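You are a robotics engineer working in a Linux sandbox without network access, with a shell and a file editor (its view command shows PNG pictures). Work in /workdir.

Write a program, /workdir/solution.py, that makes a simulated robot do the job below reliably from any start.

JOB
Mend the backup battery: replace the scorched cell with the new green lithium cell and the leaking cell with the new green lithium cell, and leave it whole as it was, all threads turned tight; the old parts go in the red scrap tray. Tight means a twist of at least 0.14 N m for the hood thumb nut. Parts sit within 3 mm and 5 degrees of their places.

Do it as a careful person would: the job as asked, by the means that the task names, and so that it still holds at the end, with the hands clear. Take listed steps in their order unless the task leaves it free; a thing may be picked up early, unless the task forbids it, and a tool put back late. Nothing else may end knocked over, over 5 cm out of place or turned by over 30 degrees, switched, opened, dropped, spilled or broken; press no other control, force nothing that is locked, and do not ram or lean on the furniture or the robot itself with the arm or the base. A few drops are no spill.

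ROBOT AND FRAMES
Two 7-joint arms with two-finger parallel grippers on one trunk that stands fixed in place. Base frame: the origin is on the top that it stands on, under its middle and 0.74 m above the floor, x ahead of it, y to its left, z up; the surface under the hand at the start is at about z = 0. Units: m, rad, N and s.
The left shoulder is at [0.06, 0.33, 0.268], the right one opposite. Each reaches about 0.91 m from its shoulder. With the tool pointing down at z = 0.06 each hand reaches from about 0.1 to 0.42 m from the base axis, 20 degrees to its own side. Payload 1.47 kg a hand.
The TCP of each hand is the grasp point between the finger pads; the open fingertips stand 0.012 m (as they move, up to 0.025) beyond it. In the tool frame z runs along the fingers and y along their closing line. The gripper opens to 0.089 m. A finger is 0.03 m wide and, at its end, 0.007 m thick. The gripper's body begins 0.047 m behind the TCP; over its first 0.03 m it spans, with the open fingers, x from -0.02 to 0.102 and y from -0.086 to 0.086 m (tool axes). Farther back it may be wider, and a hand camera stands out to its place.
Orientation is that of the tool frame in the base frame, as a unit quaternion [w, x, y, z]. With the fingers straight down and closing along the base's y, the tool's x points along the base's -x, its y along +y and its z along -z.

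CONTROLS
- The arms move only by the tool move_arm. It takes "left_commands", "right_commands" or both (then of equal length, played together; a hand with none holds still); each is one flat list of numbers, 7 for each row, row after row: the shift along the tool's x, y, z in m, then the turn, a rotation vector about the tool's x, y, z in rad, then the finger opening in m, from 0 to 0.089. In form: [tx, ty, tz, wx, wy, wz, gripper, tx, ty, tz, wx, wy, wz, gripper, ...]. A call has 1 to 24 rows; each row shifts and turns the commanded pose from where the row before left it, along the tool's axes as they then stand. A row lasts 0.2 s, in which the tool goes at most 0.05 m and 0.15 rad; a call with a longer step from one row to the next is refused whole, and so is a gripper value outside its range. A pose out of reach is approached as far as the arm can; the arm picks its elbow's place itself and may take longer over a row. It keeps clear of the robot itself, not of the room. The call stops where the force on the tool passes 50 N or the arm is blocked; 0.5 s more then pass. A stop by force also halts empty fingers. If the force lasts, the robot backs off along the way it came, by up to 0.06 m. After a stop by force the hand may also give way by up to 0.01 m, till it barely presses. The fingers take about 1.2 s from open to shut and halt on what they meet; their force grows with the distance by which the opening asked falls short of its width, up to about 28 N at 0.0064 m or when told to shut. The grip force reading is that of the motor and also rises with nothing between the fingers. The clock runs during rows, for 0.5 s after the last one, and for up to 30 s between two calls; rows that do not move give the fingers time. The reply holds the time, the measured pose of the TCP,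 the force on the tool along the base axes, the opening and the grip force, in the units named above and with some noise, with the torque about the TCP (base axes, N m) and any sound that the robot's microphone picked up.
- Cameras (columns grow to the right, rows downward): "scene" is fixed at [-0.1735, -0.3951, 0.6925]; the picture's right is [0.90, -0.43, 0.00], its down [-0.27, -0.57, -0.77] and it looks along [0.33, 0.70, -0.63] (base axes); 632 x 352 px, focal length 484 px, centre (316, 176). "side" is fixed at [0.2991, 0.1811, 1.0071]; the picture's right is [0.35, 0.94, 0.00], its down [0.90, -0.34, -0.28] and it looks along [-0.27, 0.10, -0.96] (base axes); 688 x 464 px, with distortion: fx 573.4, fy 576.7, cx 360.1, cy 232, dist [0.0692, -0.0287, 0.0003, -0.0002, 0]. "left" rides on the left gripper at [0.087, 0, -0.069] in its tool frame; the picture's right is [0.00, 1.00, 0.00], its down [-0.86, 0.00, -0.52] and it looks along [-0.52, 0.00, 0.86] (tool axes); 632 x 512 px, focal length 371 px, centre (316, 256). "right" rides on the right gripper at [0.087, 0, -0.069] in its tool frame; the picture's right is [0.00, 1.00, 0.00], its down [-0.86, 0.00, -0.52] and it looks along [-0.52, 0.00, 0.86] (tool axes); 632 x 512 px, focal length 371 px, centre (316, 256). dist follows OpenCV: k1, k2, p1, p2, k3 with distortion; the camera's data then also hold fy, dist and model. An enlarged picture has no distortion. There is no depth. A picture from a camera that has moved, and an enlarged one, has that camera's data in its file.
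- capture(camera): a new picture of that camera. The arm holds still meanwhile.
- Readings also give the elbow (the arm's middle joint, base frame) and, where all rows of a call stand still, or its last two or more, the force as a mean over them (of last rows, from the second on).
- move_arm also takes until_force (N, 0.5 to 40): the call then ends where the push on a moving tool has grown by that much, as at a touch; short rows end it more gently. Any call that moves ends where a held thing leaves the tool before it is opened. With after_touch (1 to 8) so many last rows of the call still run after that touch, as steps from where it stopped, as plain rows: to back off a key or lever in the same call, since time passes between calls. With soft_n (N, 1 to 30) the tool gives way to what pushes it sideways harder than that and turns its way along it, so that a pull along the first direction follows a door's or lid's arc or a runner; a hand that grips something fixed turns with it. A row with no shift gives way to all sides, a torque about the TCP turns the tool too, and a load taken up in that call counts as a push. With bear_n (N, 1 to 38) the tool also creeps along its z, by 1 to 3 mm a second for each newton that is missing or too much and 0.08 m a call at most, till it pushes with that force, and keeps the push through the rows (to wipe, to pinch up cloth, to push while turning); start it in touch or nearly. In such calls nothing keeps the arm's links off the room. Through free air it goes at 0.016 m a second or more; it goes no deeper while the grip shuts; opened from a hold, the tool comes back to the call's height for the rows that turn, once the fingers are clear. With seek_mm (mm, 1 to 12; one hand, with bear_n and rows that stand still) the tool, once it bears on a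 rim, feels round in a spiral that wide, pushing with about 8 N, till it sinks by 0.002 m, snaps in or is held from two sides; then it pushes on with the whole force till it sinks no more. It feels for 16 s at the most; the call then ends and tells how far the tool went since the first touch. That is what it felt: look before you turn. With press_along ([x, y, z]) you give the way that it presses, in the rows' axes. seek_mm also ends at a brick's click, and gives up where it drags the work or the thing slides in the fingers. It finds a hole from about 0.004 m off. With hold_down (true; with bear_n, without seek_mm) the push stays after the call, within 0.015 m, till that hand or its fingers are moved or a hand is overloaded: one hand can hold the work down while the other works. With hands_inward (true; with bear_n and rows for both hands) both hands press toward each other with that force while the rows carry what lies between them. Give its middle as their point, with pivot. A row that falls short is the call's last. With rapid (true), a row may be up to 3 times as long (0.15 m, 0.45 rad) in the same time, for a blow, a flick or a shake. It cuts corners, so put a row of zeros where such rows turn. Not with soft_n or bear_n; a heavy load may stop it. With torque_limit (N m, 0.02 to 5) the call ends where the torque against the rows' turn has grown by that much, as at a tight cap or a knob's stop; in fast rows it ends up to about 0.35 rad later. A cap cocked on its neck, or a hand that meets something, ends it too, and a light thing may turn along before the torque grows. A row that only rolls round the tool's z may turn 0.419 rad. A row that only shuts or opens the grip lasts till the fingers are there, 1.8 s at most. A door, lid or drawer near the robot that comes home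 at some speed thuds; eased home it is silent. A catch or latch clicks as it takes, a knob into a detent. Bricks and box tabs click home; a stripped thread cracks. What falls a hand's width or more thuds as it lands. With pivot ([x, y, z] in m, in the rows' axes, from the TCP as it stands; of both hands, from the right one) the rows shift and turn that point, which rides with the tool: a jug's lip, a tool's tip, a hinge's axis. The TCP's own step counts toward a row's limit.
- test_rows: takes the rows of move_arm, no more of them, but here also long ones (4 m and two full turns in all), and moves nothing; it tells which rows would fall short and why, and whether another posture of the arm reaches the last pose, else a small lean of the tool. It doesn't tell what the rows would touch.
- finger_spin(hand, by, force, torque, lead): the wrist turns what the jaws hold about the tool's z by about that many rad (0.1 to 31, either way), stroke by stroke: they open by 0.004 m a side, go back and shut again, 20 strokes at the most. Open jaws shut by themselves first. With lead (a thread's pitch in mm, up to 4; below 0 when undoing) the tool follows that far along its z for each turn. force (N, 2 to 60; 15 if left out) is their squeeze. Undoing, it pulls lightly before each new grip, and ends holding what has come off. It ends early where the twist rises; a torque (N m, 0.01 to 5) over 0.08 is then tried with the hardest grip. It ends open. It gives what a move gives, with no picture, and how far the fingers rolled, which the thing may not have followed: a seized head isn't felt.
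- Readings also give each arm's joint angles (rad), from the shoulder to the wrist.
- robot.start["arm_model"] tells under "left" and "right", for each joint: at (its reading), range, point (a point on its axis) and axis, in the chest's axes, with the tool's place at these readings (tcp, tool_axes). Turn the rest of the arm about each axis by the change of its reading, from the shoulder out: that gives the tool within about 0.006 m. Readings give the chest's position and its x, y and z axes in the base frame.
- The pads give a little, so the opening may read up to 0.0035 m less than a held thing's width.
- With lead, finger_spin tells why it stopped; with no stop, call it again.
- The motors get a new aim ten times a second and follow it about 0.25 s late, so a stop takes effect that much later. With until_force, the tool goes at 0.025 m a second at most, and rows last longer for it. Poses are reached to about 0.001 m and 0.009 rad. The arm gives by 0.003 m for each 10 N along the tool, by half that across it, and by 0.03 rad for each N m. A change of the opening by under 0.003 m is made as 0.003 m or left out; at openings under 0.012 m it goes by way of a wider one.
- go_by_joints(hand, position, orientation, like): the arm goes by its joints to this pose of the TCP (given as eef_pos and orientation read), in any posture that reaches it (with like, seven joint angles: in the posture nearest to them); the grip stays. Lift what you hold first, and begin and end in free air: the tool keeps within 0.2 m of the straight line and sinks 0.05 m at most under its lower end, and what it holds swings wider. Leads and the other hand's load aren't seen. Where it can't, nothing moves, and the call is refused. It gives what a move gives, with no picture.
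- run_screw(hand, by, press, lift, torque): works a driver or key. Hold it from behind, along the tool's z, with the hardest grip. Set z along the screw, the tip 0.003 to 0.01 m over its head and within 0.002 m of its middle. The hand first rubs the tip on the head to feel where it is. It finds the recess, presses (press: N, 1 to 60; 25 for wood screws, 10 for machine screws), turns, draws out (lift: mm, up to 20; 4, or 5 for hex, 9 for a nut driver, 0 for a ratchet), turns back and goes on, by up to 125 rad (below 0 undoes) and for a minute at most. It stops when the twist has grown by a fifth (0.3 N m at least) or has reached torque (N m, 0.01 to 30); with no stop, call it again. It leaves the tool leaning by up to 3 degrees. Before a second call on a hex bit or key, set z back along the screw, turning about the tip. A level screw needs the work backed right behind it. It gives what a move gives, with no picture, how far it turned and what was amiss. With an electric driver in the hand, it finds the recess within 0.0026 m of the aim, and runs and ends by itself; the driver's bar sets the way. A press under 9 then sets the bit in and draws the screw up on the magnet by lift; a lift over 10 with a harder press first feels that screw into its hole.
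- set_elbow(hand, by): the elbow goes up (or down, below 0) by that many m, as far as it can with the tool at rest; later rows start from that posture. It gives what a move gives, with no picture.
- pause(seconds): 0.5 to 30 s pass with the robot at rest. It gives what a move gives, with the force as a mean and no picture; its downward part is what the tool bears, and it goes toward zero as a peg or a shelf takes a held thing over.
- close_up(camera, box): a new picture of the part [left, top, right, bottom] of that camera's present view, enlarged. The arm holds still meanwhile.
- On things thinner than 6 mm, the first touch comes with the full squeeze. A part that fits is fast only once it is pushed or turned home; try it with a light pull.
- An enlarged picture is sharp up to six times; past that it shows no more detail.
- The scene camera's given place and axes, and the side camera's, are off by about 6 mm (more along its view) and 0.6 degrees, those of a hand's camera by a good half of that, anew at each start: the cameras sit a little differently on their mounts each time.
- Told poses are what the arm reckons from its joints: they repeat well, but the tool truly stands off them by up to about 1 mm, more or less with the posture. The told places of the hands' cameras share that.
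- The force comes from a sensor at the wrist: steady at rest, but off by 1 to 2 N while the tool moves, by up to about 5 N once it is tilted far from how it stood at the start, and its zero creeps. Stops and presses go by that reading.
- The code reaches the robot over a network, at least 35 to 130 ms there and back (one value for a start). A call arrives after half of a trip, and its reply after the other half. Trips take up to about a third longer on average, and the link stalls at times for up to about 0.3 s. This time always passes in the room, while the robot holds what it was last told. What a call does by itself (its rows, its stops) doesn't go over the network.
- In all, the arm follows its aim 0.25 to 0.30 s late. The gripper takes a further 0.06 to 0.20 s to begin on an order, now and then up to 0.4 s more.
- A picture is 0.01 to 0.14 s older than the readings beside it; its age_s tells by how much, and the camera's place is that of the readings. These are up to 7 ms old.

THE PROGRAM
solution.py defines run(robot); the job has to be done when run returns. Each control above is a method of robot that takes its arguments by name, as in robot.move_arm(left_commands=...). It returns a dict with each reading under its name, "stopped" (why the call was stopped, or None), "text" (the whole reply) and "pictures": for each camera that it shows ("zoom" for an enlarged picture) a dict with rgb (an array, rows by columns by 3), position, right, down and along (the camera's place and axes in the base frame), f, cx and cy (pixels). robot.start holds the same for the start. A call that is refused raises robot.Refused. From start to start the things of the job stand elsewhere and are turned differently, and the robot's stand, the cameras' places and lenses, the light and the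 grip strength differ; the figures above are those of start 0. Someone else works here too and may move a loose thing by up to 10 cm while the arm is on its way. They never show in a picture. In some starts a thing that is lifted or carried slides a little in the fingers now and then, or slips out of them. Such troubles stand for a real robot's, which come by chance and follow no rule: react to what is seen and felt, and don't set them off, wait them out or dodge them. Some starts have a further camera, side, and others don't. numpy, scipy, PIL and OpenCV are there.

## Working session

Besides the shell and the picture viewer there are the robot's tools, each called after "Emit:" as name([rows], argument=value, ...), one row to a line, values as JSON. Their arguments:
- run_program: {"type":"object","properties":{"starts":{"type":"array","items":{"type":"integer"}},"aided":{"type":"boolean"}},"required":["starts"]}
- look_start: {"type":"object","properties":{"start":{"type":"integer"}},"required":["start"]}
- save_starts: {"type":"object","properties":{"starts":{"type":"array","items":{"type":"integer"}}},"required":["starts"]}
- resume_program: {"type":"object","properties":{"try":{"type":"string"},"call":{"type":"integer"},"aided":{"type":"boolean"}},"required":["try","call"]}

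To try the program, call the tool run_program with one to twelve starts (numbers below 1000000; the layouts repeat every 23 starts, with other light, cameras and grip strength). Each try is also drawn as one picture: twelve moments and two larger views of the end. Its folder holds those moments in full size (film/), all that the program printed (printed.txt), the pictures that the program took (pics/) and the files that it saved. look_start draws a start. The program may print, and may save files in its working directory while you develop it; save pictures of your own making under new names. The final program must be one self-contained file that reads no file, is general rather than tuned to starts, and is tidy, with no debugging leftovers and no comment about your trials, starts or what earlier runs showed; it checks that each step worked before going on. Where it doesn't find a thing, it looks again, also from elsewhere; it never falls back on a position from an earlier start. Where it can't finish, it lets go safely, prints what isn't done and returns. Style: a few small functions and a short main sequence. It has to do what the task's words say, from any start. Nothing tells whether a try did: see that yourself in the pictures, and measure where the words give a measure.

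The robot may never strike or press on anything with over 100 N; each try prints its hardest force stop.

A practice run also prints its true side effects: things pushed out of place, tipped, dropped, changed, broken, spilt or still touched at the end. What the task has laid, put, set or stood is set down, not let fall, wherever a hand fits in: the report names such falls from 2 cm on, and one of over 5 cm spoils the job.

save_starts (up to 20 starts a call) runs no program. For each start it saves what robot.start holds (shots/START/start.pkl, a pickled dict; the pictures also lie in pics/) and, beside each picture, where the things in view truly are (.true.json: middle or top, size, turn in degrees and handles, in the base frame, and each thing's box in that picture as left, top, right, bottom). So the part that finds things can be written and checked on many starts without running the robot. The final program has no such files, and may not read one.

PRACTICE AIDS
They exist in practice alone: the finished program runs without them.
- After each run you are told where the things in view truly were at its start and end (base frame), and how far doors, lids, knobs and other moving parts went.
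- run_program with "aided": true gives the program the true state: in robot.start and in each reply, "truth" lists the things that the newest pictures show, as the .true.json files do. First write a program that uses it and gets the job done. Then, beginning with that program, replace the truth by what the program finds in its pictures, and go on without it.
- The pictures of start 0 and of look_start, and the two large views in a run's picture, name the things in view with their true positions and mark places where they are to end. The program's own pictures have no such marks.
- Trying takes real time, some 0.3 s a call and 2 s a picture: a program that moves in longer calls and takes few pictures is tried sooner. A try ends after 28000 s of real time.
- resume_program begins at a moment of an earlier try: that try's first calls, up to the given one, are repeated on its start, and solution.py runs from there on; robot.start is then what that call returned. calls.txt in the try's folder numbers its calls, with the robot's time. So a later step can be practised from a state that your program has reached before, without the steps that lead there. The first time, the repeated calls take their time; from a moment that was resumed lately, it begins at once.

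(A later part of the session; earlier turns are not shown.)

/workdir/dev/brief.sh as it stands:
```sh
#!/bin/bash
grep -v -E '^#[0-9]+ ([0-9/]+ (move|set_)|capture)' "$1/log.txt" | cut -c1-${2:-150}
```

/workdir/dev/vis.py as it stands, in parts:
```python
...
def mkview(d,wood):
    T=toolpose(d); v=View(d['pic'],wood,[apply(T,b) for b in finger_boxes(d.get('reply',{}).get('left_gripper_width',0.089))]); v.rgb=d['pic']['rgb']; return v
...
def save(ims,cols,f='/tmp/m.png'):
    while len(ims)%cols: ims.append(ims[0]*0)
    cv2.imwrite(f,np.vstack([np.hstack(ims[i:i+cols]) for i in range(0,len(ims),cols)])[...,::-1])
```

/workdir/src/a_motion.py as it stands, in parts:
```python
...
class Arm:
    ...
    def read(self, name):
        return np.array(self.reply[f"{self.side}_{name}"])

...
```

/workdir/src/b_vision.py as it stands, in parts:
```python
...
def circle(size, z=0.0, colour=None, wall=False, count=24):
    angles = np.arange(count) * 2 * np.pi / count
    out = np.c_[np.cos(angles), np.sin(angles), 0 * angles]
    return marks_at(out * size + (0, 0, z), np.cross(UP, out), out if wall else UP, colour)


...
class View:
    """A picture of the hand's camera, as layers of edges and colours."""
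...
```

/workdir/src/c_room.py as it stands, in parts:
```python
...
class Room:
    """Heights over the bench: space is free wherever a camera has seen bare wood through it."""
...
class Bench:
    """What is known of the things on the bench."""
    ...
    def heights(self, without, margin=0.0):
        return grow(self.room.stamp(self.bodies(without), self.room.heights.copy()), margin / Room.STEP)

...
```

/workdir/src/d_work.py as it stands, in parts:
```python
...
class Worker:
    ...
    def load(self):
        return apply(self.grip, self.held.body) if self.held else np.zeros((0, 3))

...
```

Emit:
run_program(starts=[0,5,22,3], aided=true)

```text
start 0: the program ran to its end; ended at 1257 s after 956 calls; force stops 0; side effects: none; picture: runs/024_start0/film.png
truly, at the start (base frame, m): backup battery base middle [0.161, 0.168, 0.054], turned -100.0 degrees; green lithium cell middle [0.207, 0.379, 0.033], turned 14.0 degrees; green lithium cell middle [0.131, 0.492, 0.033], turned -34.0 degrees; red contact board middle [0.161, 0.168, 0.083], turned -100.0 degrees; grey battery hood middle [0.161, 0.168, 0.082], turned -100.0 degrees; hood thumb nut middle [0.174, 0.241, 0.1], turned -100.0 degrees; hood thumb nut middle [0.148, 0.095, 0.1], turned -100.0 degrees; red scrap tray top [0.232, -0.02, 0.004], turned 86.0 degrees; new cell holder middle [0.225, 0.473, 0.01], turned -83.0 degrees; blue cloth middle [0.43, 0.525, 0.022], its own corners [[0.35, 0.565, 0.009], [0.375, 0.535, 0.001], [0.477, 0.426, 0.001], [0.423, 0.607, 0.006]], 21% lying open; battery leaflet middle [0.428, 0.209, 0.133], turned -91.0 degrees; six pole terminal middle [0.188, 0.302, 0.011], turned -92.0 degrees; red scrap tray middle [0.232, -0.02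, 0.014], turned -94.0 degrees; teal t-shirt middle [0.479, -0.183, 0.035], its own corners (two of the hem, then the upper outer ends) [[0.56, -0.187, 0.002], [0.484, -0.206, 0.001], [0.463, -0.084, 0.001], [0.54, -0.256, 0.003]], the middle of its top edge [0.387, -0.13, 0.002], 17% lying open; relay box middle [0.228, -0.198, 0.013], turned -90.0 degrees
truly, at the end (base frame, m): backup battery base middle [0.16, 0.167, 0.054], turned -100.0 degrees; green lithium cell middle [0.163, 0.182, 0.043], turned -102.0 degrees; green lithium cell middle [0.152, 0.123, 0.043], turned 148.0 degrees; red contact board middle [0.16, 0.168, 0.083], turned -100.0 degrees; grey battery hood middle [0.16, 0.168, 0.082], turned -100.0 degrees; hood thumb nut middle [0.173, 0.24, 0.1], turned 32.0 degrees; hood thumb nut middle [0.148, 0.095, 0.1], turned 31.0 degrees; scorched cell middle [0.232, 0.0, 0.037], turned -90.0 degrees; leaking cell middle [0.257, -0.022, 0.037], turned -60.0 degrees; red scrap tray top [0.232, -0.02, 0.004], turned 86.0 degrees; folded teal t-shirt middle [0.293, -0.411, 0.031], turned -89.0 degrees; folded teal t-shirt middle [0.301, -0.406, 0.01], turned -91.0 degrees; six pole terminal middle [0.188, 0.302, 0.011], turned -92.0 degrees; battery leaflet middle [0.428, 0.209, 0.133], turned -91.0 degrees; red scrap tray middle [0.232, -0.02, 0.014], turned -94.0 degrees; purple gel jar middle [0.048, -0.098, 0.023], turned -11.0 degrees
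The battery is mended.

start 5: the program ran to its end; ended at 881 s after 670 calls; force stops 2, the hardest at 50 N; side effects: none; picture: runs/024_start5/film.png
truly, at the start (base frame, m): backup battery base middle [0.145, 0.067, 0.054], turned -86.0 degrees; green lithium cell middle [0.271, 0.304, 0.009], turned -97.0 degrees; green lithium cell middle [0.221, 0.272, 0.033], turned 22.0 degrees; grey battery hood middle [0.145, 0.067, 0.082], turned -86.0 degrees; hood thumb nut middle [0.14, 0.141, 0.1], turned -86.0 degrees; hood thumb nut middle [0.15, -0.006, 0.1], turned -86.0 degrees; scorched cell middle [0.144, 0.082, 0.043], turned -86.0 degrees; leaking cell middle [0.148, 0.022, 0.043], turned -86.0 degrees; red scrap tray top [0.16, -0.132, 0.004], turned 101.0 degrees; battery leaflet middle [0.415, 0.077, 0.133], turned -99.0 degrees; blue cloth middle [0.431, 0.425, 0.022], its own corners [[0.35, 0.464, 0.009], [0.375, 0.434, 0.001], [0.477, 0.326, 0.001], [0.423, 0.507, 0.006]], 21% lying open; six pole terminal middle [0.188, 0.202, 0.011], turned -92.0 degrees; new cell holder middle [0.198, 0.361, 0.01], turned -87.0 degrees; red scrap tray middle [0.16, -0.132, 0.014], turned -79.0 degrees; teal t-shirt middle [0.479, -0.283, 0.035], its own corners (two of the hem, then the upper outer ends) [[0.56, -0.288, 0.002], [0.484, -0.306, 0.001], [0.463, -0.185, 0.001], [0.54, -0.356, 0.003]], the middle of its top edge [0.387, -0.231, 0.002], 17% lying open
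truly, at the end (base frame, m): backup battery base middle [0.145, 0.067, 0.054], turned -86.0 degrees; green lithium cell middle [0.141, 0.112, 0.043], turned -86.0 degrees; green lithium cell middle [0.147, 0.022, 0.043], turned 140.0 degrees; green lithium cell middle [0.146, 0.052, 0.043], turned -86.0 degrees; green lithium cell middle [0.143, 0.082, 0.043], turned -29.0 degrees; red contact board middle [0.556, 0.395, 0.008], turned 72.0 degrees; grey battery hood middle [0.188, 0.492, 0.012], turned 4.0 degrees; hood thumb nut middle [0.236, 0.14, 0.007], turned 112.0 degrees; hood thumb nut middle [0.235, -0.02, 0.007], turned 98.0 degrees; scorched cell middle [0.156, -0.112, 0.037], turned -90.0 degrees; leaking cell middle [0.164, -0.151, 0.037], turned -90.0 degrees; red scrap tray top [0.16, -0.132, 0.004], turned 101.0 degrees; folded teal t-shirt middle [0.293, -0.511, 0.031], turned -89.0 degrees; folded teal t-shirt middle [0.301, -0.506, 0.01], turned -91.0 degrees; blue cloth middle [0.431, 0.425, 0.022], its own corners [[0.35, 0.464, 0.009], [0.375, 0.434, 0.001], [0.477, 0.326, 0.001], [0.423, 0.507, 0.006]], 21% lying open; relay box middle [0.228, -0.298, 0.013], turned -90.0 degrees
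stand ready new cell: the new cell is not where it was
mount board: the arm stopped: stopped in row 4 (left hand): the force on the tool passed its limit at 50 N (the readings are from after the stop); the commanded pose is now the measured one
mount board: the arm stopped: stopped in row 2 (left hand): the force on the tool changed by as much as was asked; the commanded pose now lies on the row's line, as far along as the tool got
mount board: the arm stopped: stopped in row 2 (left hand): the force on the tool changed by as much as was asked; the commanded pose now lies on the row's line, as far along as the tool got
mount board: the arm stopped: stopped in row 2 (left hand): the force on the tool changed by as much as was asked; the commanded pose now lies on the row's line, as far along as the tool got
mount board: the arm stopped: stopped in row 4 (left hand): the force on the tool changed by as much as was asked; the commanded pose now lies on the row's line, as far along as the tool got
mount board: the arm stopped: stopped in row 3 (left hand): the force on the tool changed by as much as was asked; the commanded pose now lies on the row's line, as far along as the tool got
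Not done: 'mount board' and the steps after it.

start 22: the program ran to its end; ended at 544 s after 604 calls; force stops 0; side effects: none; picture: runs/024_start22/film.png
truly, at the start (base frame, m): backup battery base middle [0.278, 0.083, 0.054], turned -82.0 degrees; green lithium cell middle [0.13, 0.259, 0.009], turned -84.0 degrees; green lithium cell middle [0.261, 0.347, 0.009], turned -91.0 degrees; grey battery hood middle [0.278, 0.083, 0.082], turned -82.0 degrees; hood thumb nut middle [0.268, 0.157, 0.1], turned -82.0 degrees; hood thumb nut middle [0.288, 0.01, 0.1], turned -82.0 degrees; red scrap tray top [0.135, -0.054, 0.004], turned -16.0 degrees; battery leaflet middle [0.448, 0.048, 0.133], turned -90.0 degrees; blue cloth middle [0.43, 0.425, 0.022], its own corners [[0.35, 0.465, 0.009], [0.375, 0.435, 0.001], [0.477, 0.326, 0.001], [0.423, 0.507, 0.006]], 21% lying open; teal t-shirt middle [0.479, -0.283, 0.035], its own corners (two of the hem, then the upper outer ends) [[0.56, -0.287, 0.002], [0.484, -0.306, 0.001], [0.463, -0.184, 0.001], [0.54, -0.356, 0.003]], the middle of its top edge [0.387, -0.23, 0.002], 17% lying open; new cell holder middle [0.198, 0.304, 0.01], turned -91.0 degrees
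truly, at the end (base frame, m): backup battery base middle [0.278, 0.083, 0.054], turned -82.0 degrees; green lithium cell middle [0.104, 0.309, 0.009], turned -62.0 degrees; green lithium cell middle [0.263, 0.414, 0.033], turned 173.0 degrees; red contact board middle [0.278, 0.083, 0.083], turned -82.0 degrees; grey battery hood middle [0.278, 0.083, 0.082], turned -82.0 degrees; hood thumb nut middle [0.268, 0.157, 0.1], turned -82.0 degrees; hood thumb nut middle [0.288, 0.01, 0.1], turned -82.0 degrees; red scrap tray top [0.135, -0.054, 0.004], turned -16.0 degrees; folded teal t-shirt middle [0.293, -0.511, 0.031], turned -89.0 degrees; folded teal t-shirt middle [0.302, -0.506, 0.01], turned -91.0 degrees; blue cloth middle [0.43, 0.425, 0.022], its own corners [[0.35, 0.465, 0.009], [0.375, 0.435, 0.001], [0.477, 0.326, 0.001], [0.423, 0.507, 0.006]], 21% lying open; new cell holder middle [0.197, 0.304, 0.01], turned -90.0 degrees; relay box middle [0.228, -0.298, 0.013], turned -90.0 degrees; teal t-shirt middle [0.479, -0.283, 0.035], its own corners (two of the hem, then the upper outer ends) [[0.56, -0.287, 0.002], [0.484, -0.306, 0.001], [0.463, -0.184, 0.001], [0.54, -0.356, 0.003]], the middle of its top edge [0.387, -0.23, 0.002], 17% lying open; six pole terminal middle [0.188, 0.202, 0.011], turned -92.0 degrees
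stand ready new cell: there is no clear way down
stand ready new cell: the new cell is out of reach
stand ready new cell: the fingers missed the new cell
stand ready new cell: the new cell is not to be seen
stand ready new cell: the new cell is not to be seen
stand ready new cell: the new cell is not to be seen
stand ready new cell: the new cell is not to be seen
Not done: 'stand ready new cell' and the steps after it.

start 3: the program ran to its end; ended at 1658 s after 1198 calls; force stops 0; side effects: none; picture: runs/024_start3/film.png
truly, at the start (base frame, m): backup battery base middle [0.317, 0.258, 0.054], turned -94.0 degrees; green lithium cell middle [0.321, 0.303, 0.043], turned -94.0 degrees; green lithium cell middle [0.186, 0.469, 0.039], turned -100.0 degrees; green lithium cell middle [0.316, 0.243, 0.043], turned -94.0 degrees; green lithium cell middle [0.234, 0.374, 0.033], turned -132.0 degrees; red contact board middle [0.317, 0.258, 0.083], turned -94.0 degrees; grey battery hood middle [0.317, 0.258, 0.082], turned -94.0 degrees; hood thumb nut middle [0.323, 0.332, 0.1], turned -94.0 degrees; hood thumb nut middle [0.312, 0.184, 0.1], turned -94.0 degrees; scorched cell middle [0.319, 0.273, 0.043], turned -94.0 degrees; leaking cell middle [0.314, 0.213, 0.043], turned -94.0 degrees; red scrap tray top [0.247, 0.013, 0.004], turned 128.0 degrees; blue cloth middle [0.43, 0.525, 0.022], its own corners [[0.35, 0.564, 0.009], [0.375, 0.535, 0.001], [0.477, 0.426, 0.001], [0.423, 0.607, 0.006]], 21% lying open; battery leaflet middle [0.48, 0.21, 0.133], turned -89.0 degrees; red scrap tray middle [0.247, 0.013, 0.014], turned -52.0 degrees; teal t-shirt middle [0.479, -0.183, 0.035], its own corners (two of the hem, then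 the upper outer ends) [[0.56, -0.187, 0.002], [0.484, -0.206, 0.001], [0.463, -0.084, 0.001], [0.54, -0.256, 0.003]], the middle of its top edge [0.387, -0.13, 0.002], 17% lying open
truly, at the end (base frame, m): backup battery base middle [0.318, 0.258, 0.054], turned -94.0 degrees; green lithium cell middle [0.321, 0.303, 0.043], turned -94.0 degrees; green lithium cell middle [0.315, 0.213, 0.043], turned 112.0 degrees; green lithium cell middle [0.317, 0.243, 0.043], turned -94.0 degrees; green lithium cell middle [0.319, 0.273, 0.043], turned 130.0 degrees; red contact board middle [0.318, 0.258, 0.083], turned -94.0 degrees; grey battery hood middle [0.36, 0.255, 0.021], turned -90.0 degrees; hood thumb nut middle [0.317, 0.412, 0.007], turned 98.0 degrees; hood thumb nut middle [0.332, 0.108, 0.007], turned 164.0 degrees; red scrap tray top [0.247, 0.013, 0.004], turned 128.0 degrees; battery leaflet middle [0.481, 0.209, 0.133], turned -89.0 degrees; folded teal t-shirt middle [0.293, -0.411, 0.031], turned -89.0 degrees; folded teal t-shirt middle [0.301, -0.406, 0.01], turned -91.0 degrees; six pole terminal middle [0.188, 0.302, 0.011], turned -92.0 degrees; relay box middle [0.228, -0.198, 0.013], turned -90.0 degrees; blue cloth middle [0.43, 0.525, 0.022], its own corners [[0.35, 0.564, 0.009], [0.375, 0.535, 0.001], [0.477, 0.426, 0.001], [0.423, 0.607, 0.006]], 21% lying open
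take off nut: there is no room to turn the nut
take off nut: there is no room to turn the nut
take off nut: there is no room to turn the nut
take off nut: there is no room to turn the nut
mount hood: the battery is not where it was
mount hood: the battery is not where it was
mount hood: the battery is not where it was
mount hood: the battery is not where it was
mount hood: the arm stopped: out of reach
mount hood: the battery is not where it was
Not done: 'mount hood' and the steps after it.
```

```bash
cd /workdir; dev/brief.sh runs/024_start0 130 | grep -v -E '^confirm|arrived|   grip' ; echo; dev/brief.sh runs/024_start5 150 | grep -v -E '^confirm|arrived|   grip' | head -70
```

```text
===== survey 0 @1
find battery 0.513 (161 169 -3 up1.0: 0.51) (161 169 -3 up1.0: 0.51) (161 169 -3 up1.0: 0.51) (160 164 -3 up1.0: 0.44) (172 167 -3
calibrated 22 [1.39 2.29 -0.01 -2.76 -4.11 0.76] [0.41 1.16 2.81] 0.148
find tray 0.764 (232 -19 26 up1.0: 0.76) (232 -19 26 up1.0: 0.76) (239 -19 26 up1.0: 0.64) (241 -30 26 up1.0: 0.43) (223 -29 27 up
find holder 0.682 (224 474 17 up1.0: 0.68) (225 471 19 up1.0: 0.63) (224 474 17 up1.0: 0.68) (221 519 19 up1.0: 0.20) (202 492 18 
find new cell 0.475 (206 380 65 up1.0: 0.47) (131 493 65 up1.0: 0.43) (187 -179 8 up0.0: 0.24) (289 -184 7 up0.0: 0.21) (276 -179 
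find new cell 0.426 (130 493 65 up1.0: 0.43) (275 -179 8 up0.0: 0.25) (289 -180 8 up0.0: 0.21) (187 -179 8 up0.0: 0.24) (276 -189 
===== stand ready new cell 0 @58
===== stand ready new cell 0 @69
   (9 tests failed; last: left hand would fall short: row 8 (row 8: joint 2, 4 at its end (1 is at the shoulder); short by 0.01 m 
===== make room 0 @71
   lower True -0.719
===== take off nut 0 @98
   pull 0.200
   lower True 0.617
===== take off nut 0 @207
   pull 0.600
   lower True 1.130
===== take off hood 0 @317
   lower True 0.236
===== take off board 0 @347
   lower True -1.670
===== find bad cells 0 @377
rings [0.0430 0.1160 0.2070] [0.02 0.14 -1.21] [0.0477 0.1122 0.2819] [0.51 0.86 -0.50]
===== scrap old cell 0 @386
   lower True -0.458
===== mount new cell 0 @419
   (9 tests failed; last: left hand would fall short: row 10 (row 10: joint 2, 4 at its end (1 is at the shoulder); short by 0.011
   (9 tests failed; last: left hand would fall short: row 10 (row 10: joint 2, 4 at its end (1 is at the shoulder); short by 0.011
   (9 tests failed; last: left hand would fall short: row 6 (row 6: joint 2, 4 at its end (1 is at the shoulder); short by 0.011 m
   lower True -0.011
===== scrap old cell 0 @488
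   lower True -0.695
===== mount new cell 0 @519
   lower True 0.217
===== mount board 0 @559
   lower True 16.815
   lower True 0.115
===== mount hood 0 @603
   SLID
   lower True -0.063
===== mount nut 0 @645
   lower True 0.517
===== tighten nut 0 @684
   twists [-0.0400 0.1100 0.1500 0.1800 0.2000 0.2000 0.3200 0.2500]
===== mount nut 0 @784
   lower True -0.947
===== tighten nut 0 @823
   twists [0.0900 0.0500 -0.0400 0.1000 0.1300 0.1500 0.1000 0.2100 0.2900 0.3100]
===== put back 0 @926
   lower True 2.802

===== survey 0 @1
find battery 0.338 (140 61 -0 up1.0: 0.34) (140 60 -0 up1.0: 0.34) (138 62 -1 up1.0: 0.33) (140 62 -3 up1.0: 0.31) (153 62 -1 up1.0: 0.23) (129 59 -1 
calibrated 20 [-4.90 -2.72 -1.36 1.13 -4.84 5.43] [0.47 0.84 2.29] 0.148
find tray 0.628 (158 -133 26 up1.0: 0.63) (158 -132 26 up1.0: 0.63) (181 -128 27 up1.0: 0.42) (158 -133 26 up1.0: 0.63) (148 -134 27 up1.0: 0.49) (170
find holder 0.649 (198 361 18 up1.0: 0.65) (198 361 18 up1.0: 0.65) (197 384 19 up1.0: 0.32) (195 407 19 up1.0: 0.21) (216 383 18 up1.0: 0.23) (218 34
find new cell 0.529 (236 309 8 up0.0: 0.43) (302 300 8 up0.0: 0.52) (266 -278 7 up0.0: 0.24) (186 -280 6 up0.0: 0.24) (274 -280 7 up0.0: 0.24) (220 27
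find new cell 0.521 (302 300 8 up0.0: 0.52) (229 309 8 up0.0: 0.41) (274 -280 7 up0.0: 0.24) (286 -278 7 up0.0: 0.19) (186 -281 6 up0.0: 0.24) (205 -2
polarity [0.4895 0.2529] [0.5288 0.4303]
===== stand ready new cell 0 @58
===== stand ready new cell 0 @60
polarity [0.70 0.18] [0.6439 0.5285]
   (5 tests failed; last: left hand would fall short: row 3, 4 (row 3: joint 2, 4 at its end (1 is at the shoulder); short by 0.012 m and 0.332 rad; a
   lower True 0.041
polarity [0.74 0.14] [0.6966 0.4757]
   (3 tests failed; last: left hand would fall short: row 5, 6, 7, 8, 9 (row 5: joint 4 at its end (1 is at the shoulder); short by 0.0 m and 0.349 ra
polarity [0.72 0.20] [0.72 0.49]
   (3 tests failed; last: left hand would fall short: row 5, 6, 7, 8, 9 (row 5: the arm would meet the robot's body; short by 0.005 m and 0.297 rad; a
   (35 tests failed; last: left hand would fall short: row 7 (row 7: joint 2, 4 at its end (1 is at the shoulder); short by 0.003 m and 0.436 rad; ano
   SLID
   lower True -0.057
TROUBLE the new cell is not where it was
===== stand ready new cell 1 @167
===== make room 0 @207
===== take off nut 0 @207
   pull 0.100
   lower True 0.501
===== take off nut 0 @333
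   pull 0.500
   lower True 0.480
===== take off hood 0 @441
   lower True 0.463
===== take off board 0 @470
   SLID
   lower True -1.900
===== find bad cells 0 @500
rings [0.44 0.72 -0.39] [0.0249 0.1132 0.4011] [-0.15 0.20 -1.01] [0.0182 0.1170 0.3334]
===== scrap old cell 0 @509
   (1 tests failed; last: left hand would fall short: row 6 (row 6: the arm would meet the other arm; short by 0.087 m and 0.0 rad; another posture of
   lower True -1.056
===== mount new cell 0 @541
   lower True 0.619
===== scrap old cell 0 @581
   lower True 0.094
===== mount new cell 0 @612
   lower True 0.080
===== mount board 0 @651
TROUBLE the arm stopped: stopped in row 4 (left hand): the force on the tool passed its limit at 50 N (the readings are from after the stop); the comm
===== mount board 1 @659
TROUBLE the arm stopped: stopped in row 2 (left hand): the force on the tool changed by as much as was asked; the commanded pose now lies on the row's
===== mount board 2 @661
TROUBLE the arm stopped: stopped in row 2 (left hand): the force on the tool changed by as much as was asked; the commanded pose now lies on the row's
===== mount board 3 @663
TROUBLE the arm stopped: stopped in row 2 (left hand): the force on the tool changed by as much as was asked; the commanded pose now lies on the row's
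===== mount board 4 @665
TROUBLE the arm stopped: stopped in row 4 (left hand): the force on the tool changed by as much as was asked; the commanded pose now lies on the row's
===== mount board 5 @667
TROUBLE the arm stopped: stopped in row 3 (left hand): the force on the tool changed by as much as was asked; the commanded pose now lies on the row's
```

View /workdir/runs/024_start5/film.png

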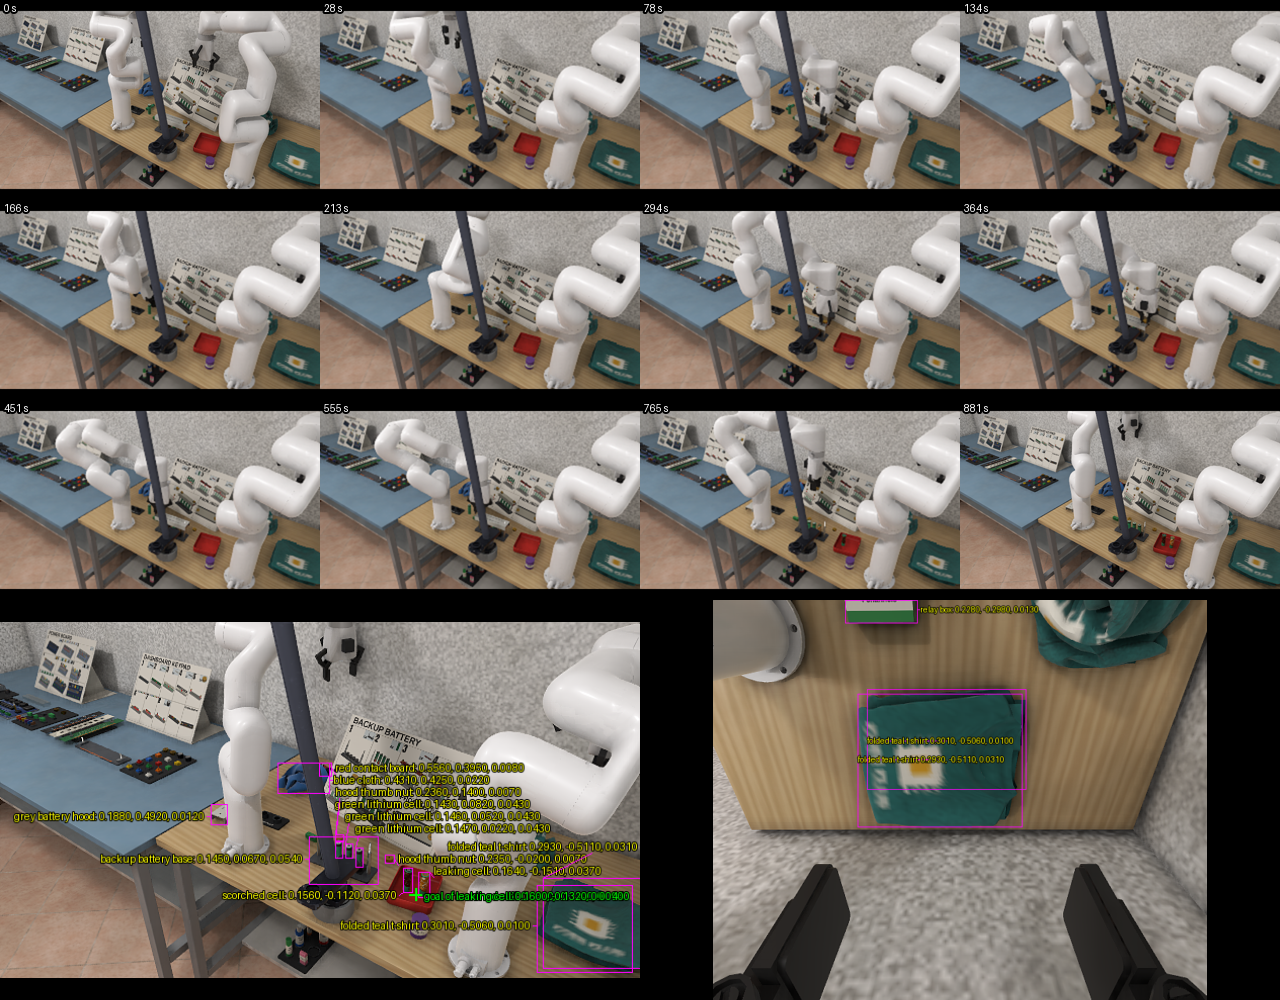

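```bash
cd /workdir; awk '/===== take off board/,/===== find bad/' runs/024_start5/log.txt | cut -c1-200; awk '/===== mount board 0/,/===== mount board 2/' runs/024_start5/log.txt | cut -c1-200; tail -4 runs/024_start5/log.txt | cut -c1-200
```

```text
===== take off board 0 @470
#471 624/430 move l 1  p [0.1873, 0.4912, 0.0692] F [-0.6, -0.6, -0.5] Tz 0.02 w 0.038 J [-0.7, -0.8, -0.4, 3.1, -0.4, 0.8, -0.6] 
#474 629/432 move l 23  p [0.0941, 0.065, 0.2927] F [-0.4, -0.3, -0.5] Tz 0.03 w 0.038 J [0.4, -1.1, 0.7, 2.4, 0.6, 1.6, -0.7] 
#475 631/432 set_ l 0 {'by': 0.3} p [0.0945, 0.0652, 0.2931] F [-0.5, -0.4, -0.5] Tz 0.03 w 0.038 J [1.1, -0.8, 0.2, 2.5, 0.2, 1.4, -0.2] 
#476 capture
#478 633/433 move l 6  p [0.1949, 0.0724, 0.2926] F [-0.6, -0.6, -0.3] Tz 0.03 w 0.038 J [1.0, -0.7, 0.1, 2.4, 0.0, 1.4, -0.4] 
#479 capture
confirm battery 0.554 [-0.10 -0.62 -0.85] [0.1437 0.0669 -0.0009] 94.230
confirm board 0.763 [0.0042 0.0474 0.2633] [0.1437 0.0669 0.0760] 94.272
#480 634/434 move l 1  p [0.1946, 0.0724, 0.2926] F [-0.4, -0.7, -0.3] Tz 0.03 w 0.038 J [1.0, -0.7, 0.1, 2.4, 0.0, 1.4, -0.4] 
#483 636/435 move l 3  p [0.1441, 0.0677, 0.2932] F [-0.3, -0.5, -0.6] Tz 0.03 w 0.038 J [1.1, -0.7, 0.1, 2.5, 0.1, 1.4, -0.3] 
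#484 644/437 move l 19 {'until_force': 4} p [0.1442, 0.0671, 0.1051] F [-0.4, -0.5, -0.2] Tz 0.03 w 0.038 J [1.1, -0.5, 0.2, 2.9, 0.1, 0.7, -0.3] 
   arrived [-0.16 -0.55 -1.62 -1.47 1.36 1.05]
#485 645/437 move l 1  p [0.1442, 0.0673, 0.1048] F [-0.3, -0.2, -0.2] Tz 0.03 w 0.022 J [1.1, -0.5, 0.2, 2.9, 0.1, 0.7, -0.3] 
#486 647/439 move l 5 {'until_force': 12} p [0.1439, 0.0676, 0.1475] F [-0.5, -0.6, -0.8] Tz 0.03 w 0.022 J [1.1, -0.6, 0.2, 2.8, 0.1, 0.9, -0.3] 
#487 capture
   grip board 0.692 [0.46 0.71 0.80 -0.00 -0.74 -1.87] 0.701 [0.38 0.66 1.13 0.00 2.50 -0.59]
#490 654/442 move l 24  p [0.426, 0.2922, 0.3435] F [-0.8, -0.5, -0.9] Tz 0.03 w 0.022 J [0.3, -0.4, -0.1, 2.1, -0.1, 1.4, 0.7] 
#491 656/443 move l 7  p [0.5559, 0.397, 0.3446] F [-0.3, -0.1, -0.1] Tz 0.02 w 0.022 J [0.1, 0.1, -0.3, 1.6, 0.0, 1.4, 1.1] 
#492 capture
   grip board 0.531 [0.06 0.25 -0.79 0.00 -10.00 3.49] 0.668 [0.29 -0.24 -4.88 0.00 14.58 -1.01]
   SLID
#494 657/444 move l 2  p [0.5558, 0.3962, 0.3437] F [-0.5, -0.4, -0.8] Tz 0.03 w 0.022 J [0.1, 0.1, -0.3, 1.6, 0.0, 1.5, 1.1] 
#495 667/448 move l 24 {'until_force': 4} p [0.5553, 0.3956, 0.1113] F [-0.4, -0.2, -0.7] Tz 0.03 w 0.022 J [0.1, 0.3, -0.2, 2.1, 0.1, 0.8, 1.0] 
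#496 670/450 move l 7 {'until_force': 4} p [0.5559, 0.3953, 0.0428] F [-0.5, -0.4, -0.6] Tz 0.03 w 0.022 J [0.1, 0.4, -0.3, 2.1, 0.2, 0.7, 1.0] 
   arrived [-1.12 -0.07 -0.09 0.41 -2.37 2.83]
#497 672/451 move l 8 {'until_force': 4} p [0.5564, 0.3955, 0.0348] F [-0.5, -0.4, 0.3] Tz 0.03 w 0.022 J [0.1, 0.4, -0.3, 2.1, 0.2, 0.6, 1.0] STOP stopped in row 8 (left hand): the force on the tool 
   lower True -1.900
#498 674/451 move l 1  p [0.5555, 0.3949, 0.0347] F [-0.4, -0.3, -0.3] Tz 0.03 w 0.038 J [0.1, 0.4, -0.3, 2.1, 0.2, 0.6, 1.0] 
#499 676/452 move l 5 {'until_force': 12} p [0.5556, 0.3953, 0.0746] F [-0.5, -0.4, -0.5] Tz 0.03 w 0.038 J [0.1, 0.3, -0.3, 2.1, 0.2, 0.7, 1.0] 
#500 capture
confirm board 0.766 [-0.6260 0.2390 -0.5000] [0.5555 0.3956 0.0025] -108.318
===== find bad cells 0 @500
===== mount board 0 @651
#652 859/541 move l 1  p [0.1974, 0.0262, 0.3151] F [-0.4, -0.2, -0.4] Tz 0.02 w 0.0376 J [1.4, -0.5, -0.2, 2.3, -0.1, 1.4, -0.2] 
#654 860/542 move l 1  p [0.1974, 0.0262, 0.3151] F [-0.4, -0.3, -0.5] Tz 0.02 w 0.0376 J [1.4, -0.5, -0.2, 2.3, -0.1, 1.4, -0.2] 
#658 865/544 move l 24  p [0.5478, 0.332, 0.335] F [-0.5, -0.2, -0.3] Tz 0.02 w 0.0376 J [0.7, 0.0, -0.7, 1.7, 0.0, 1.4, 0.9] 
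#659 867/544 move l 4  p [0.5847, 0.3641, 0.334] F [-3.5, -0.8, -1.1] Tz -0.08 w 0.0372 J [0.6, 0.2, -0.7, 1.5, 0.1, 1.5, 1.0] STOP stopped in row 4 (left hand): the force on the tool passed its limit
TROUBLE the arm stopped: stopped in row 4 (left hand): the force on the tool passed its limit at 50 N (the readings are from after the stop); the commanded pose is now the measured one
===== mount board 1 @659
#660 868/544 move l 1  p [0.5804, 0.3662, 0.3302] F [-16.3, 1.9, -4.9] Tz -0.21 w 0.0505 J [0.6, 0.2, -0.7, 1.6, 0.1, 1.4, 1.0]  stops so far: 1, the hardest at 50 N
#661 869/545 move l 5 {'until_force': 12} p [0.5798, 0.3661, 0.3329] F [-4.7, -0.4, 1.9] Tz -0.1 w 0.0528 J [0.6, 0.2, -0.7, 1.6, 0.1, 1.4, 1.0] STOP stopped in row 2 (left hand): the force on the too
TROUBLE the arm stopped: stopped in row 2 (left hand): the force on the tool changed by as much as was asked; the commanded pose now lies on the row's line, as far along as the tool got
===== mount board 2 @661
#668 878/548 move l 1  p [0.57, 0.3687, 0.3495] F [-5.4, -0.6, 0.9] Tz -0.16 w 0.0885 J [0.6, 0.1, -0.7, 1.6, 0.1, 1.5, 1.0]  stops so far: 1, the hardest at 50 N
#669 880/548 move l 4 {'until_force': 12} p [0.5698, 0.369, 0.3675] F [-1.3, -0.3, -0.2] Tz 0.01 w 0.0889 J [0.6, 0.2, -0.7, 1.5, 0.1, 1.5, 1.0] STOP stopped in row 3 (left hand): the force on the too
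TROUBLE the arm stopped: stopped in row 3 (left hand): the force on the tool changed by as much as was asked; the commanded pose now lies on the row's line, as far along as the tool got
#670 881/548 move l 1  p [0.5712, 0.3707, 0.3548] F [-1.8, -0.5, 0.4] Tz -0.03 w 0.0889 J [0.6, 0.1, -0.7, 1.6, 0.1, 1.5, 1.0] STOP stopped in row 1 (left hand): the force on the tool passed its limit
```

```bash
cd /workdir; cat > dev/load.py <<'E'
import pickle,glob,sys,numpy as np,cv2,json
def shot(f):
    d=pickle.load(open(f,'rb')); d['file']=f; d['n']=int(f[-8:-4])
    if 'png' in d['pic']: d['pic']['rgb']=cv2.imdecode(d['pic']['png'],1)
    return d
def shots(run,lo=0,hi=99999):
    return [shot(f) for f in sorted(glob.glob(f'/workdir/runs/{run}/data/*.pkl')) if lo<=int(f[-8:-4])<=hi]
def source(*names):
    return '\n'.join(open(f).read() for f in sorted(glob.glob('/workdir/src/*.py')) if not names or f.split('/')[-1][0] in names)
def pic(path):
    p=json.load(open(path+'.json')); p={k:(np.array(v) if isinstance(v,list) else v) for k,v in p.items()}
    p['rgb']=cv2.imread(path+'.png')[...,::-1].copy(); return p
E
cat >> dev/vis.py <<'E'
def bench_of(run,i):
    s=pickle.load(open(f'/workdir/runs/{run}/data/after_{i:02d}.pk','rb')); b=Bench()
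    for q,d in zip(b.parts,s['parts']): q.pose,q.mounted,q.seat=d['pose'],d['mounted'],d['seat']
    b.room=Room([]); b.room.heights=s['heights']; View.mount=s['mount']; return b,s
def mapim(b,k=2):
    h=b.heights(None); im=cv2.applyColorMap(np.uint8(np.sqrt((h/0.3).clip(0,1))*255),cv2.COLORMAP_TURBO)[...,::-1].copy(); im[h==0]=235
    im=cv2.resize(im[::-1,::-1],None,fx=k,fy=k,interpolation=cv2.INTER_NEAREST)
    def px(x,y): return (int((h.shape[1]-(y-Room.CORNER[1])/Room.STEP)*k),int((h.shape[0]-(x-Room.CORNER[0])/Room.STEP)*k))
    for r in (0.2,0.4): cv2.circle(im,px(*SHOULDER),int(r/Room.STEP*k),(0,0,0),1)
    for x in np.arange(0,0.7,0.1):
        for y in np.arange(-0.4,0.7,0.1): cv2.circle(im,px(x,y),2,(0,0,0) if abs(x)+abs(y)>0.01 else (255,0,255),-1)
    return im
def state_view(d):
    st=d['state']; View.mount=st['mount']; b=Bench()
    for q,(k,p,m,s) in zip(b.parts,st['parts']): q.pose,q.mounted,q.seat=p,m,s
    return mkview(d,st['wood']),b
E
cd dev; python - <<'E'
from vis import *
save([mapim(bench_of(r,i)[0]) for r,i in (('024_start5',7),('024_start0',7),('024_start3',7),('024_start22',1))],2)
E
```

```text
(no output)
```

View /tmp/m.png

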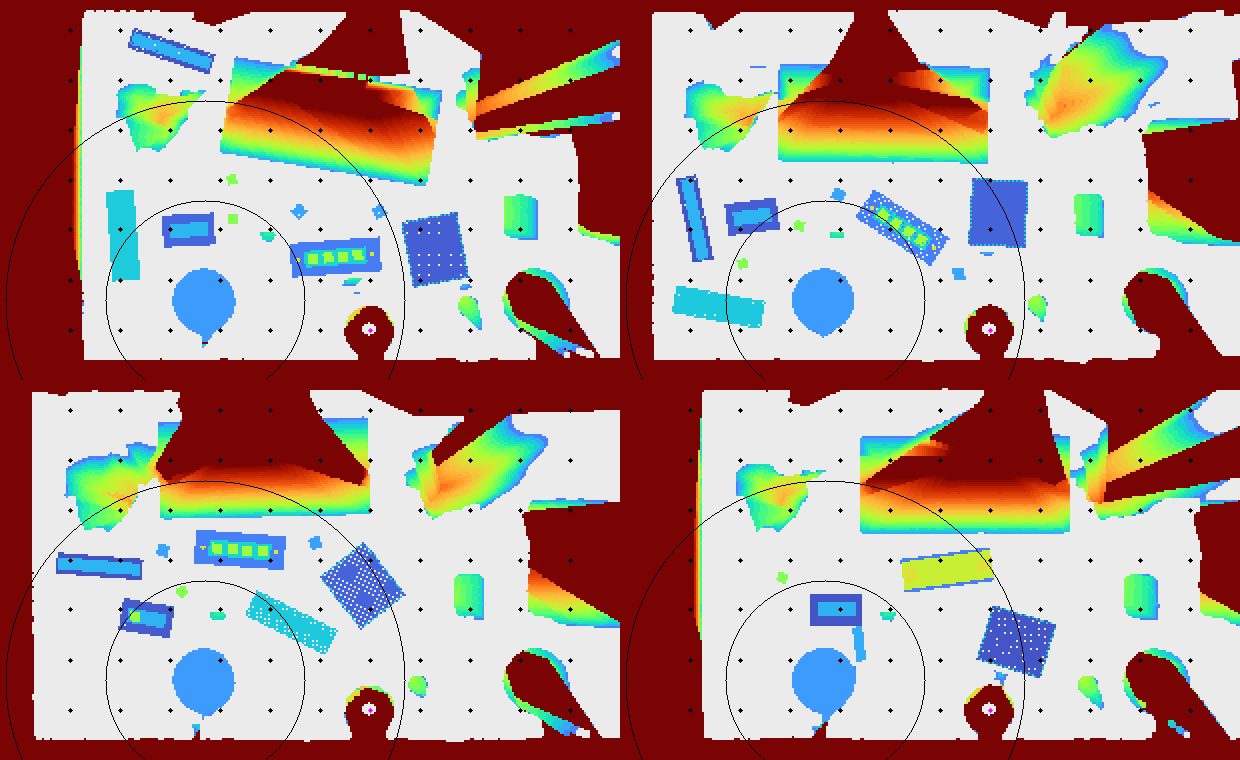

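```bash
cd /workdir; dev/brief.sh runs/024_start3 150 | grep -v -E 'arrived|   grip' | awk '/===== take off nut 0/{c++} c>=1' | grep -v -E '^confirm (tray|holder|new|old|nut)' | head -90
```

```text
===== take off nut 0 @60
confirm battery 0.560 [-0.46 0.53 -1.98] [0.3175 0.2580 -0.0001] 85.681
   pull 0.300
   lower True -0.133
===== take off nut 0 @208
TROUBLE there is no room to turn the nut
===== take off nut 1 @209
confirm battery 0.557 [-0.4009 0.0590 -0.3318] [0.3171 0.2580 -0.0004] 85.643
TROUBLE there is no room to turn the nut
===== take off nut 2 @249
confirm battery 0.543 [0.1791 0.0010 0.1297] [0.3173 0.2580 -0.0003] 85.656
TROUBLE there is no room to turn the nut
===== take off nut 3 @288
confirm battery 0.538 [-0.1256 0.1114 0.0095] [0.3172 0.2581 -0.0003] 85.622
TROUBLE there is no room to turn the nut
===== take off nut 4 @325
confirm battery 0.546 [0.1846 -0.2159 0.0787] [0.3174 0.2579 -0.0002] 85.643
confirm battery 0.494 [0.4498 0.3746 0.2356] [0.3178 0.2583 0.0000] 85.778
   pull 0.600
   lower True -0.245
===== take off hood 0 @545
confirm battery 0.454 [0.5356 -0.1133 0.3847] [0.3183 0.2582 0.0004] 85.739
confirm hood 0.757 [0.0629 0.0555 -0.0431] [0.3184 0.2582 0.0944] 85.723
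   lower True 0.579
confirm hood 0.854 [0.2270 0.0014 0.0971] [0.1725 0.1555 0.0231] 63.518
===== take off board 0 @573
confirm battery 0.615 [-0.12 -0.01 -0.76] [0.3182 0.2582 -0.0003] 85.718
confirm board 0.784 [0.0268 0.2759 0.0030] [0.3183 0.2585 0.0763] 85.597
   lower True -2.036
confirm board 0.759 [0.0890 -0.2528 -0.4999] [0.2852 0.5391 0.0025] -94.514
===== find bad cells 0 @602
confirm battery 0.715 [-0.0403 -0.0071 -0.0899] [0.3182 0.2582 -0.0004] 85.663
rings [0.50 0.82 -0.41] [0.0394 0.1117 0.3758] [0.00 0.16 -1.12] [0.0331 0.1124 0.3963]
===== scrap old cell 0 @611
confirm battery 0.729 [-0.0579 0.3027 -0.1570] [0.3181 0.2585 -0.0006] 85.735
   lower True -0.987
===== mount new cell 0 @642
confirm battery 0.713 [0.1380 -0.0929 -0.1034] [0.3183 0.2584 -0.0007] 85.672
   lower True 0.738
confirm battery 0.712 [-0.0060 -0.0583 -0.0966] [0.3183 0.2583 -0.0008] 85.671
===== scrap old cell 0 @680
confirm battery 0.709 [-0.1577 -0.3489 0.5331] [0.3181 0.2580 -0.0003] 85.717
   lower True -0.033
===== mount new cell 0 @711
confirm battery 0.587 [0.1535 -0.2043 -0.0299] [0.3183 0.2578 -0.0003] 85.561
   lower True 15.450
   lower True -0.450
confirm battery 0.664 [0.1496 0.2429 -0.2100] [0.3184 0.2580 -0.0005] 85.543
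===== mount board 0 @752
confirm board 0.793 [-0.19 0.03 -1.95] [0.2850 0.5391 0.0005] -94.477
confirm battery 0.625 [-0.1402 0.0369 -0.1334] [0.3183 0.2580 -0.0006] 85.746
   lower True 0.075
confirm battery 0.614 [0.3058 0.1571 0.1030] [0.3186 0.2582 -0.0005] 85.411
confirm board 0.794 [0.3192 -0.0035 0.2104] [0.3189 0.2582 0.0763] 85.706
===== mount hood 0 @794
confirm hood 0.833 [-0.1198 0.2005 -0.1523] [0.1724 0.1557 0.0229] 63.530
confirm battery 0.057 [-8.58 -7.32 1.18] [0.3100 0.2509 0.0007] 90.841
TROUBLE the battery is not where it was
===== mount hood 1 @823
   lower True -0.154
confirm hood 0.857 [-0.1507 0.1890 -0.0775] [0.1720 0.1557 0.0229] 62.962
confirm battery 0.565 [-0.5085 -0.0522 0.0902] [0.3181 0.2582 -0.0004] 85.638
confirm hood 0.821 [-0.3146 -0.1495 0.0777] [0.1716 0.1556 0.0230] 62.932
confirm hood 0.819 [0.5363 0.2273 -0.1457] [0.1722 0.1558 0.0229] 62.981
confirm battery 0.030 [0.0000 0.0000 0.0000] [0.3181 0.2582 -0.0004] 85.638
TROUBLE the battery is not where it was
===== mount hood 2 @904
   lower True -0.346
confirm hood 0.854 [0.3868 0.1177 0.0602] [0.1729 0.1561 0.0231] 63.106
confirm battery 0.567 [0.0174 0.1480 -0.1895] [0.3181 0.2583 -0.0006] 85.553
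confirm hood 0.823 [-0.5336 -0.4260 -0.2198] [0.1724 0.1557 0.0228] 63.145
confirm hood 0.828 [0.3989 0.1655 0.2166] [0.1728 0.1558 0.0231] 63.150
confirm battery 0.030 [0.0000 0.0000 0.0000] [0.3181 0.2583 -0.0006] 85.553
TROUBLE the battery is not where it was
===== mount hood 3 @986
   lower True 0.058
confirm hood 0.853 [0.2491 -0.4144 -0.1055] [0.1712 0.1567 0.0229] 63.001
confirm battery 0.569 [-0.0673 -0.1163 0.0012] [0.3180 0.2582 -0.0006] 85.586
confirm hood 0.826 [-0.1140 -0.1280 0.0813] [0.1711 0.1566 0.0230] 63.023
confirm hood 0.810 [0.4792 0.3035 -0.0561] [0.1716 0.1569 0.0229] 63.059
confirm battery 0.072 [6.91 -8.56 1.99] [0.3249 0.2496 0.0014] 86.184
TROUBLE the battery is not where it was
===== mount hood 4 @1067
   lower True -0.180
confirm hood 0.853 [0.0550 -0.6546 -0.0046] [0.1717 0.1551 0.0230] 63.458
confirm battery 0.567 [0.0229 0.0141 -0.0412] [0.3180 0.2582 -0.0007] 85.646
confirm hood 0.827 [0.1058 -0.1416 0.0489] [0.1718 0.1549 0.0230] 63.409
TROUBLE the arm stopped: out of reach
===== mount hood 5 @1126
confirm battery 0.566 [-0.0035 -0.0557 0.1130] [0.3180 0.2581 -0.0006] 85.616
```

```bash
cd /workdir; dev/brief.sh runs/024_start22 190 | grep -v -E '^confirm (tray|holder|batt)' | head -64
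```

```text
===== survey 0 @1
find battery 0.514 (277 83 -0 up1.0: 0.51) (279 89 3 up1.0: 0.41) (275 84 -3 up1.0: 0.47) (353 -20 -1 up1.0: 0.08) (277 83 -0 up1.0: 0.51) (351 47 -0 up1.0: 0.08)
calibrated 25 [1.09 -1.56 -3.80 0.46 -0.16 -3.04] [0.35 0.77 2.70] 0.148
find tray 0.629 (134 -54 26 up1.0: 0.63) (134 -54 26 up1.0: 0.63) (134 -54 26 up1.0: 0.61) (136 -55 26 up1.0: 0.61) (132 -63 26 up1.0: 0.44) (154 -60 27 up1.0: 0.41)
find holder 0.582 (198 304 18 up1.0: 0.58) (198 305 18 up1.0: 0.58) (198 305 18 up1.0: 0.58) (198 308 18 up1.0: 0.52) (179 326 17 up1.0: 0.19) (199 301 20 up1.0: 0.51)
find new cell 0.531 (293 346 8 up0.0: 0.53) (276 -284 12 up0.0: 0.20) (163 263 7 up0.0: 0.40) (220 347 8 up0.0: 0.46) (187 -281 7 up0.0: 0.24) (288 -282 7 up0.0: 0.19)
polarity [0.4537 0.1575] [0.5315 0.4554]
confirm new cell 0.532 [-0.0270 0.0229 -0.0546] [0.2933 0.3464 0.0078] -0.377
find new cell 0.505 (163 263 7 up0.0: 0.40) (98 256 8 up0.0: 0.51) (274 -279 8 up0.0: 0.23) (98 257 8 up0.0: 0.49) (201 -279 7 up0.0: 0.23) (276 -294 7 up0.0: 0.18)
polarity [0.3650 0.2319] [0.5353 0.4259]
confirm new cell 0.535 [0.0346 0.0045 0.1402] [0.0979 0.2559 0.0082] -173.796
===== stand ready new cell 0 @56
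polarity [0.5950 0.2310] [0.6656 0.5737]
confirm new cell 0.666 [-1.19 -0.30 -0.00] [0.2921 0.3461 0.0078] -0.561
   arrived [0.43 0.09 -0.46 4.76 0.72 3.50]
   grip new cell 0.618 [-0.80 0.26 -0.58 0.00 -4.55 0.86] 0.657 [-2.26 0.07 1.98 -0.00 -16.85 3.54]
   (182 tests failed; last: left hand would fall short: row 4, 5, 6, 7, 8 (row 4: joint 2, 4 at its end (1 is at the shoulder); short by 0.002 m and 0.052 rad; no clear posture reaches the)
   grip new cell 0.526 [-0.20 -0.12 0.80 0.00 -9.97 3.32] 0.607 [-1.18 -0.19 2.87 0.00 -83.38 -2.35]
   SLID
TROUBLE there is no clear way down
===== stand ready new cell 1 @261
   (1 tests failed; last: left hand would fall short: row 3 (row 3: joint 2, 4 at its end (1 is at the shoulder); short by 0.162 m and 0.0 rad; another posture of the arm reaches the las)
   grip new cell 0.610 [-0.29 0.09 -0.34 -0.00 1.22 -2.42] 0.610 [-0.29 0.09 -0.33 -0.00 -2.24 -1.60]
   (32 tests failed; last: left hand would fall short: row 2, 3 (row 2: the arm would meet the robot's body; short by 0.015 m and 0.209 rad; no clear posture reaches the last pose from he)
   grip new cell 0.587 [-0.02 0.09 -0.59 0.00 -9.79 4.04] 0.588 [-0.16 0.08 -0.29 0.00 -16.66 0.30]
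   arrived [0.84 1.33 0.02 2.01 0.78 -1.81]
   lower True 2.314
confirm new cell 0.353 [-4.03 1.72 -0.50] [0.2640 0.4132 0.0645] -23.184
confirm new cell 0.508 [-0.77 0.63 -0.13] [0.2632 0.4138 0.0644] -23.184
polarity [0.3458 0.2396] [0.5483 0.4276]
confirm new cell 0.548 [-0.1541 -0.2014 -0.3168] [0.0977 0.2557 0.0078] -173.550
===== stand ready new cell 0 @347
   (11 tests failed; last: left hand would fall short: row 7 (row 7: the arm would meet the robot's body; short by 0.079 m and 0.0 rad; no clear posture reaches the last pose from here))
   (1 tests failed; last: left hand would fall short: row 4, 5 (row 4: the arm would meet the robot's body; short by 0.008 m and 0.0 rad; no clear posture reaches the last pose from here)
polarity [0.2769 0.2945] [0.6098 0.4431]
confirm new cell 0.610 [69.30 7.44 -1.19] [0.1670 0.2631 0.0067] 6.195
TROUBLE the new cell is out of reach
===== stand ready new cell 1 @383
   (14 tests failed; last: left hand would fall short: row 4, 5, 6 (row 4: joint 2, 4 at its end (1 is at the shoulder); short by 0.01 m and 0.279 rad; no clear posture reaches the last p)
confirm new cell 0.498 [0.1400 -0.2485 0.0815] [0.2633 0.4136 0.0644] -23.184
polarity [0.2452 0.3410] [0.4346 0.5452]
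confirm new cell 0.435 [-69.09 -7.32 1.47] [0.0979 0.2558 0.0081] -173.950
   (8 tests failed; last: left hand would fall short: row 7 (row 7: the arm would meet the robot's body; short by 0.079 m and 0.0 rad; no clear posture reaches the last pose from here))
   (1 tests failed; last: left hand would fall short: row 3, 4 (row 3: the arm would meet the robot's body; short by 0.01 m and 0.0 rad; no clear posture reaches the last pose from here))
polarity [0.3386 0.3178] [0.6223 0.4568]
confirm new cell 0.622 [-2.57 -0.73 -1.02] [0.0954 0.2551 0.0071] -174.086
   (9 tests failed; last: left hand would fall short: row 2, 3 (row 2: the arm would meet the robot's body; short by 0.013 m and 0.0 rad; no clear posture reaches the last pose from here)
   arrived [-0.48 0.10 0.08 0.56 -1.64 0.62]
TROUBLE the fingers missed the new cell
===== stand ready new cell 2 @453
confirm new cell 0.497 [-0.0955 0.0387 -0.0982] [0.2632 0.4136 0.0643] -23.184
polarity [0.0926 0.0756] [0.0712 0.0797]
confirm new cell 0.071 [-1.48 6.24 2.00] [0.0939 0.2613 0.0091] -168.586
find new cell 0.257 (286 -280 7 up0.0: 0.22) (275 -288 11 up0.0: 0.22) (187 -281 7 up0.0: 0.24) (268 -277 8 up0.0: 0.26) (187 -280 7 up0.0: 0.24) (141 328 6 up0.0: 0.16)
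TROUBLE the new cell is not to be seen
===== stand ready new cell 3 @491
confirm new cell 0.498 [0.0005 0.1413 -0.0484] [0.2632 0.4137 0.0643] -23.184
find new cell 0.257 (287 -290 12 up0.0: 0.20) (274 -290 6 up0.0: 0.21) (268 -278 8 up0.0: 0.26) (141 328 7 up0.0: 0.16) (187 -278 6 up0.0: 0.15) (287 -274 12 up0.0: 0.18)
TROUBLE the new cell is not to be seen
===== stand ready new cell 4 @528
confirm new cell 0.506 [0.1883 0.0437 0.1109] [0.2634 0.4138 0.0644] -23.184
find new cell 0.261 (276 -285 11 up0.0: 0.25) (275 -279 8 up0.0: 0.25) (188 -280 7 up0.0: 0.24) (285 -293 12 up0.0: 0.21) (273 -280 7 up0.0: 0.26) (187 -280 6 up0.0: 0.24)
TROUBLE the new cell is not to be seen
===== stand ready new cell 5 @566
```

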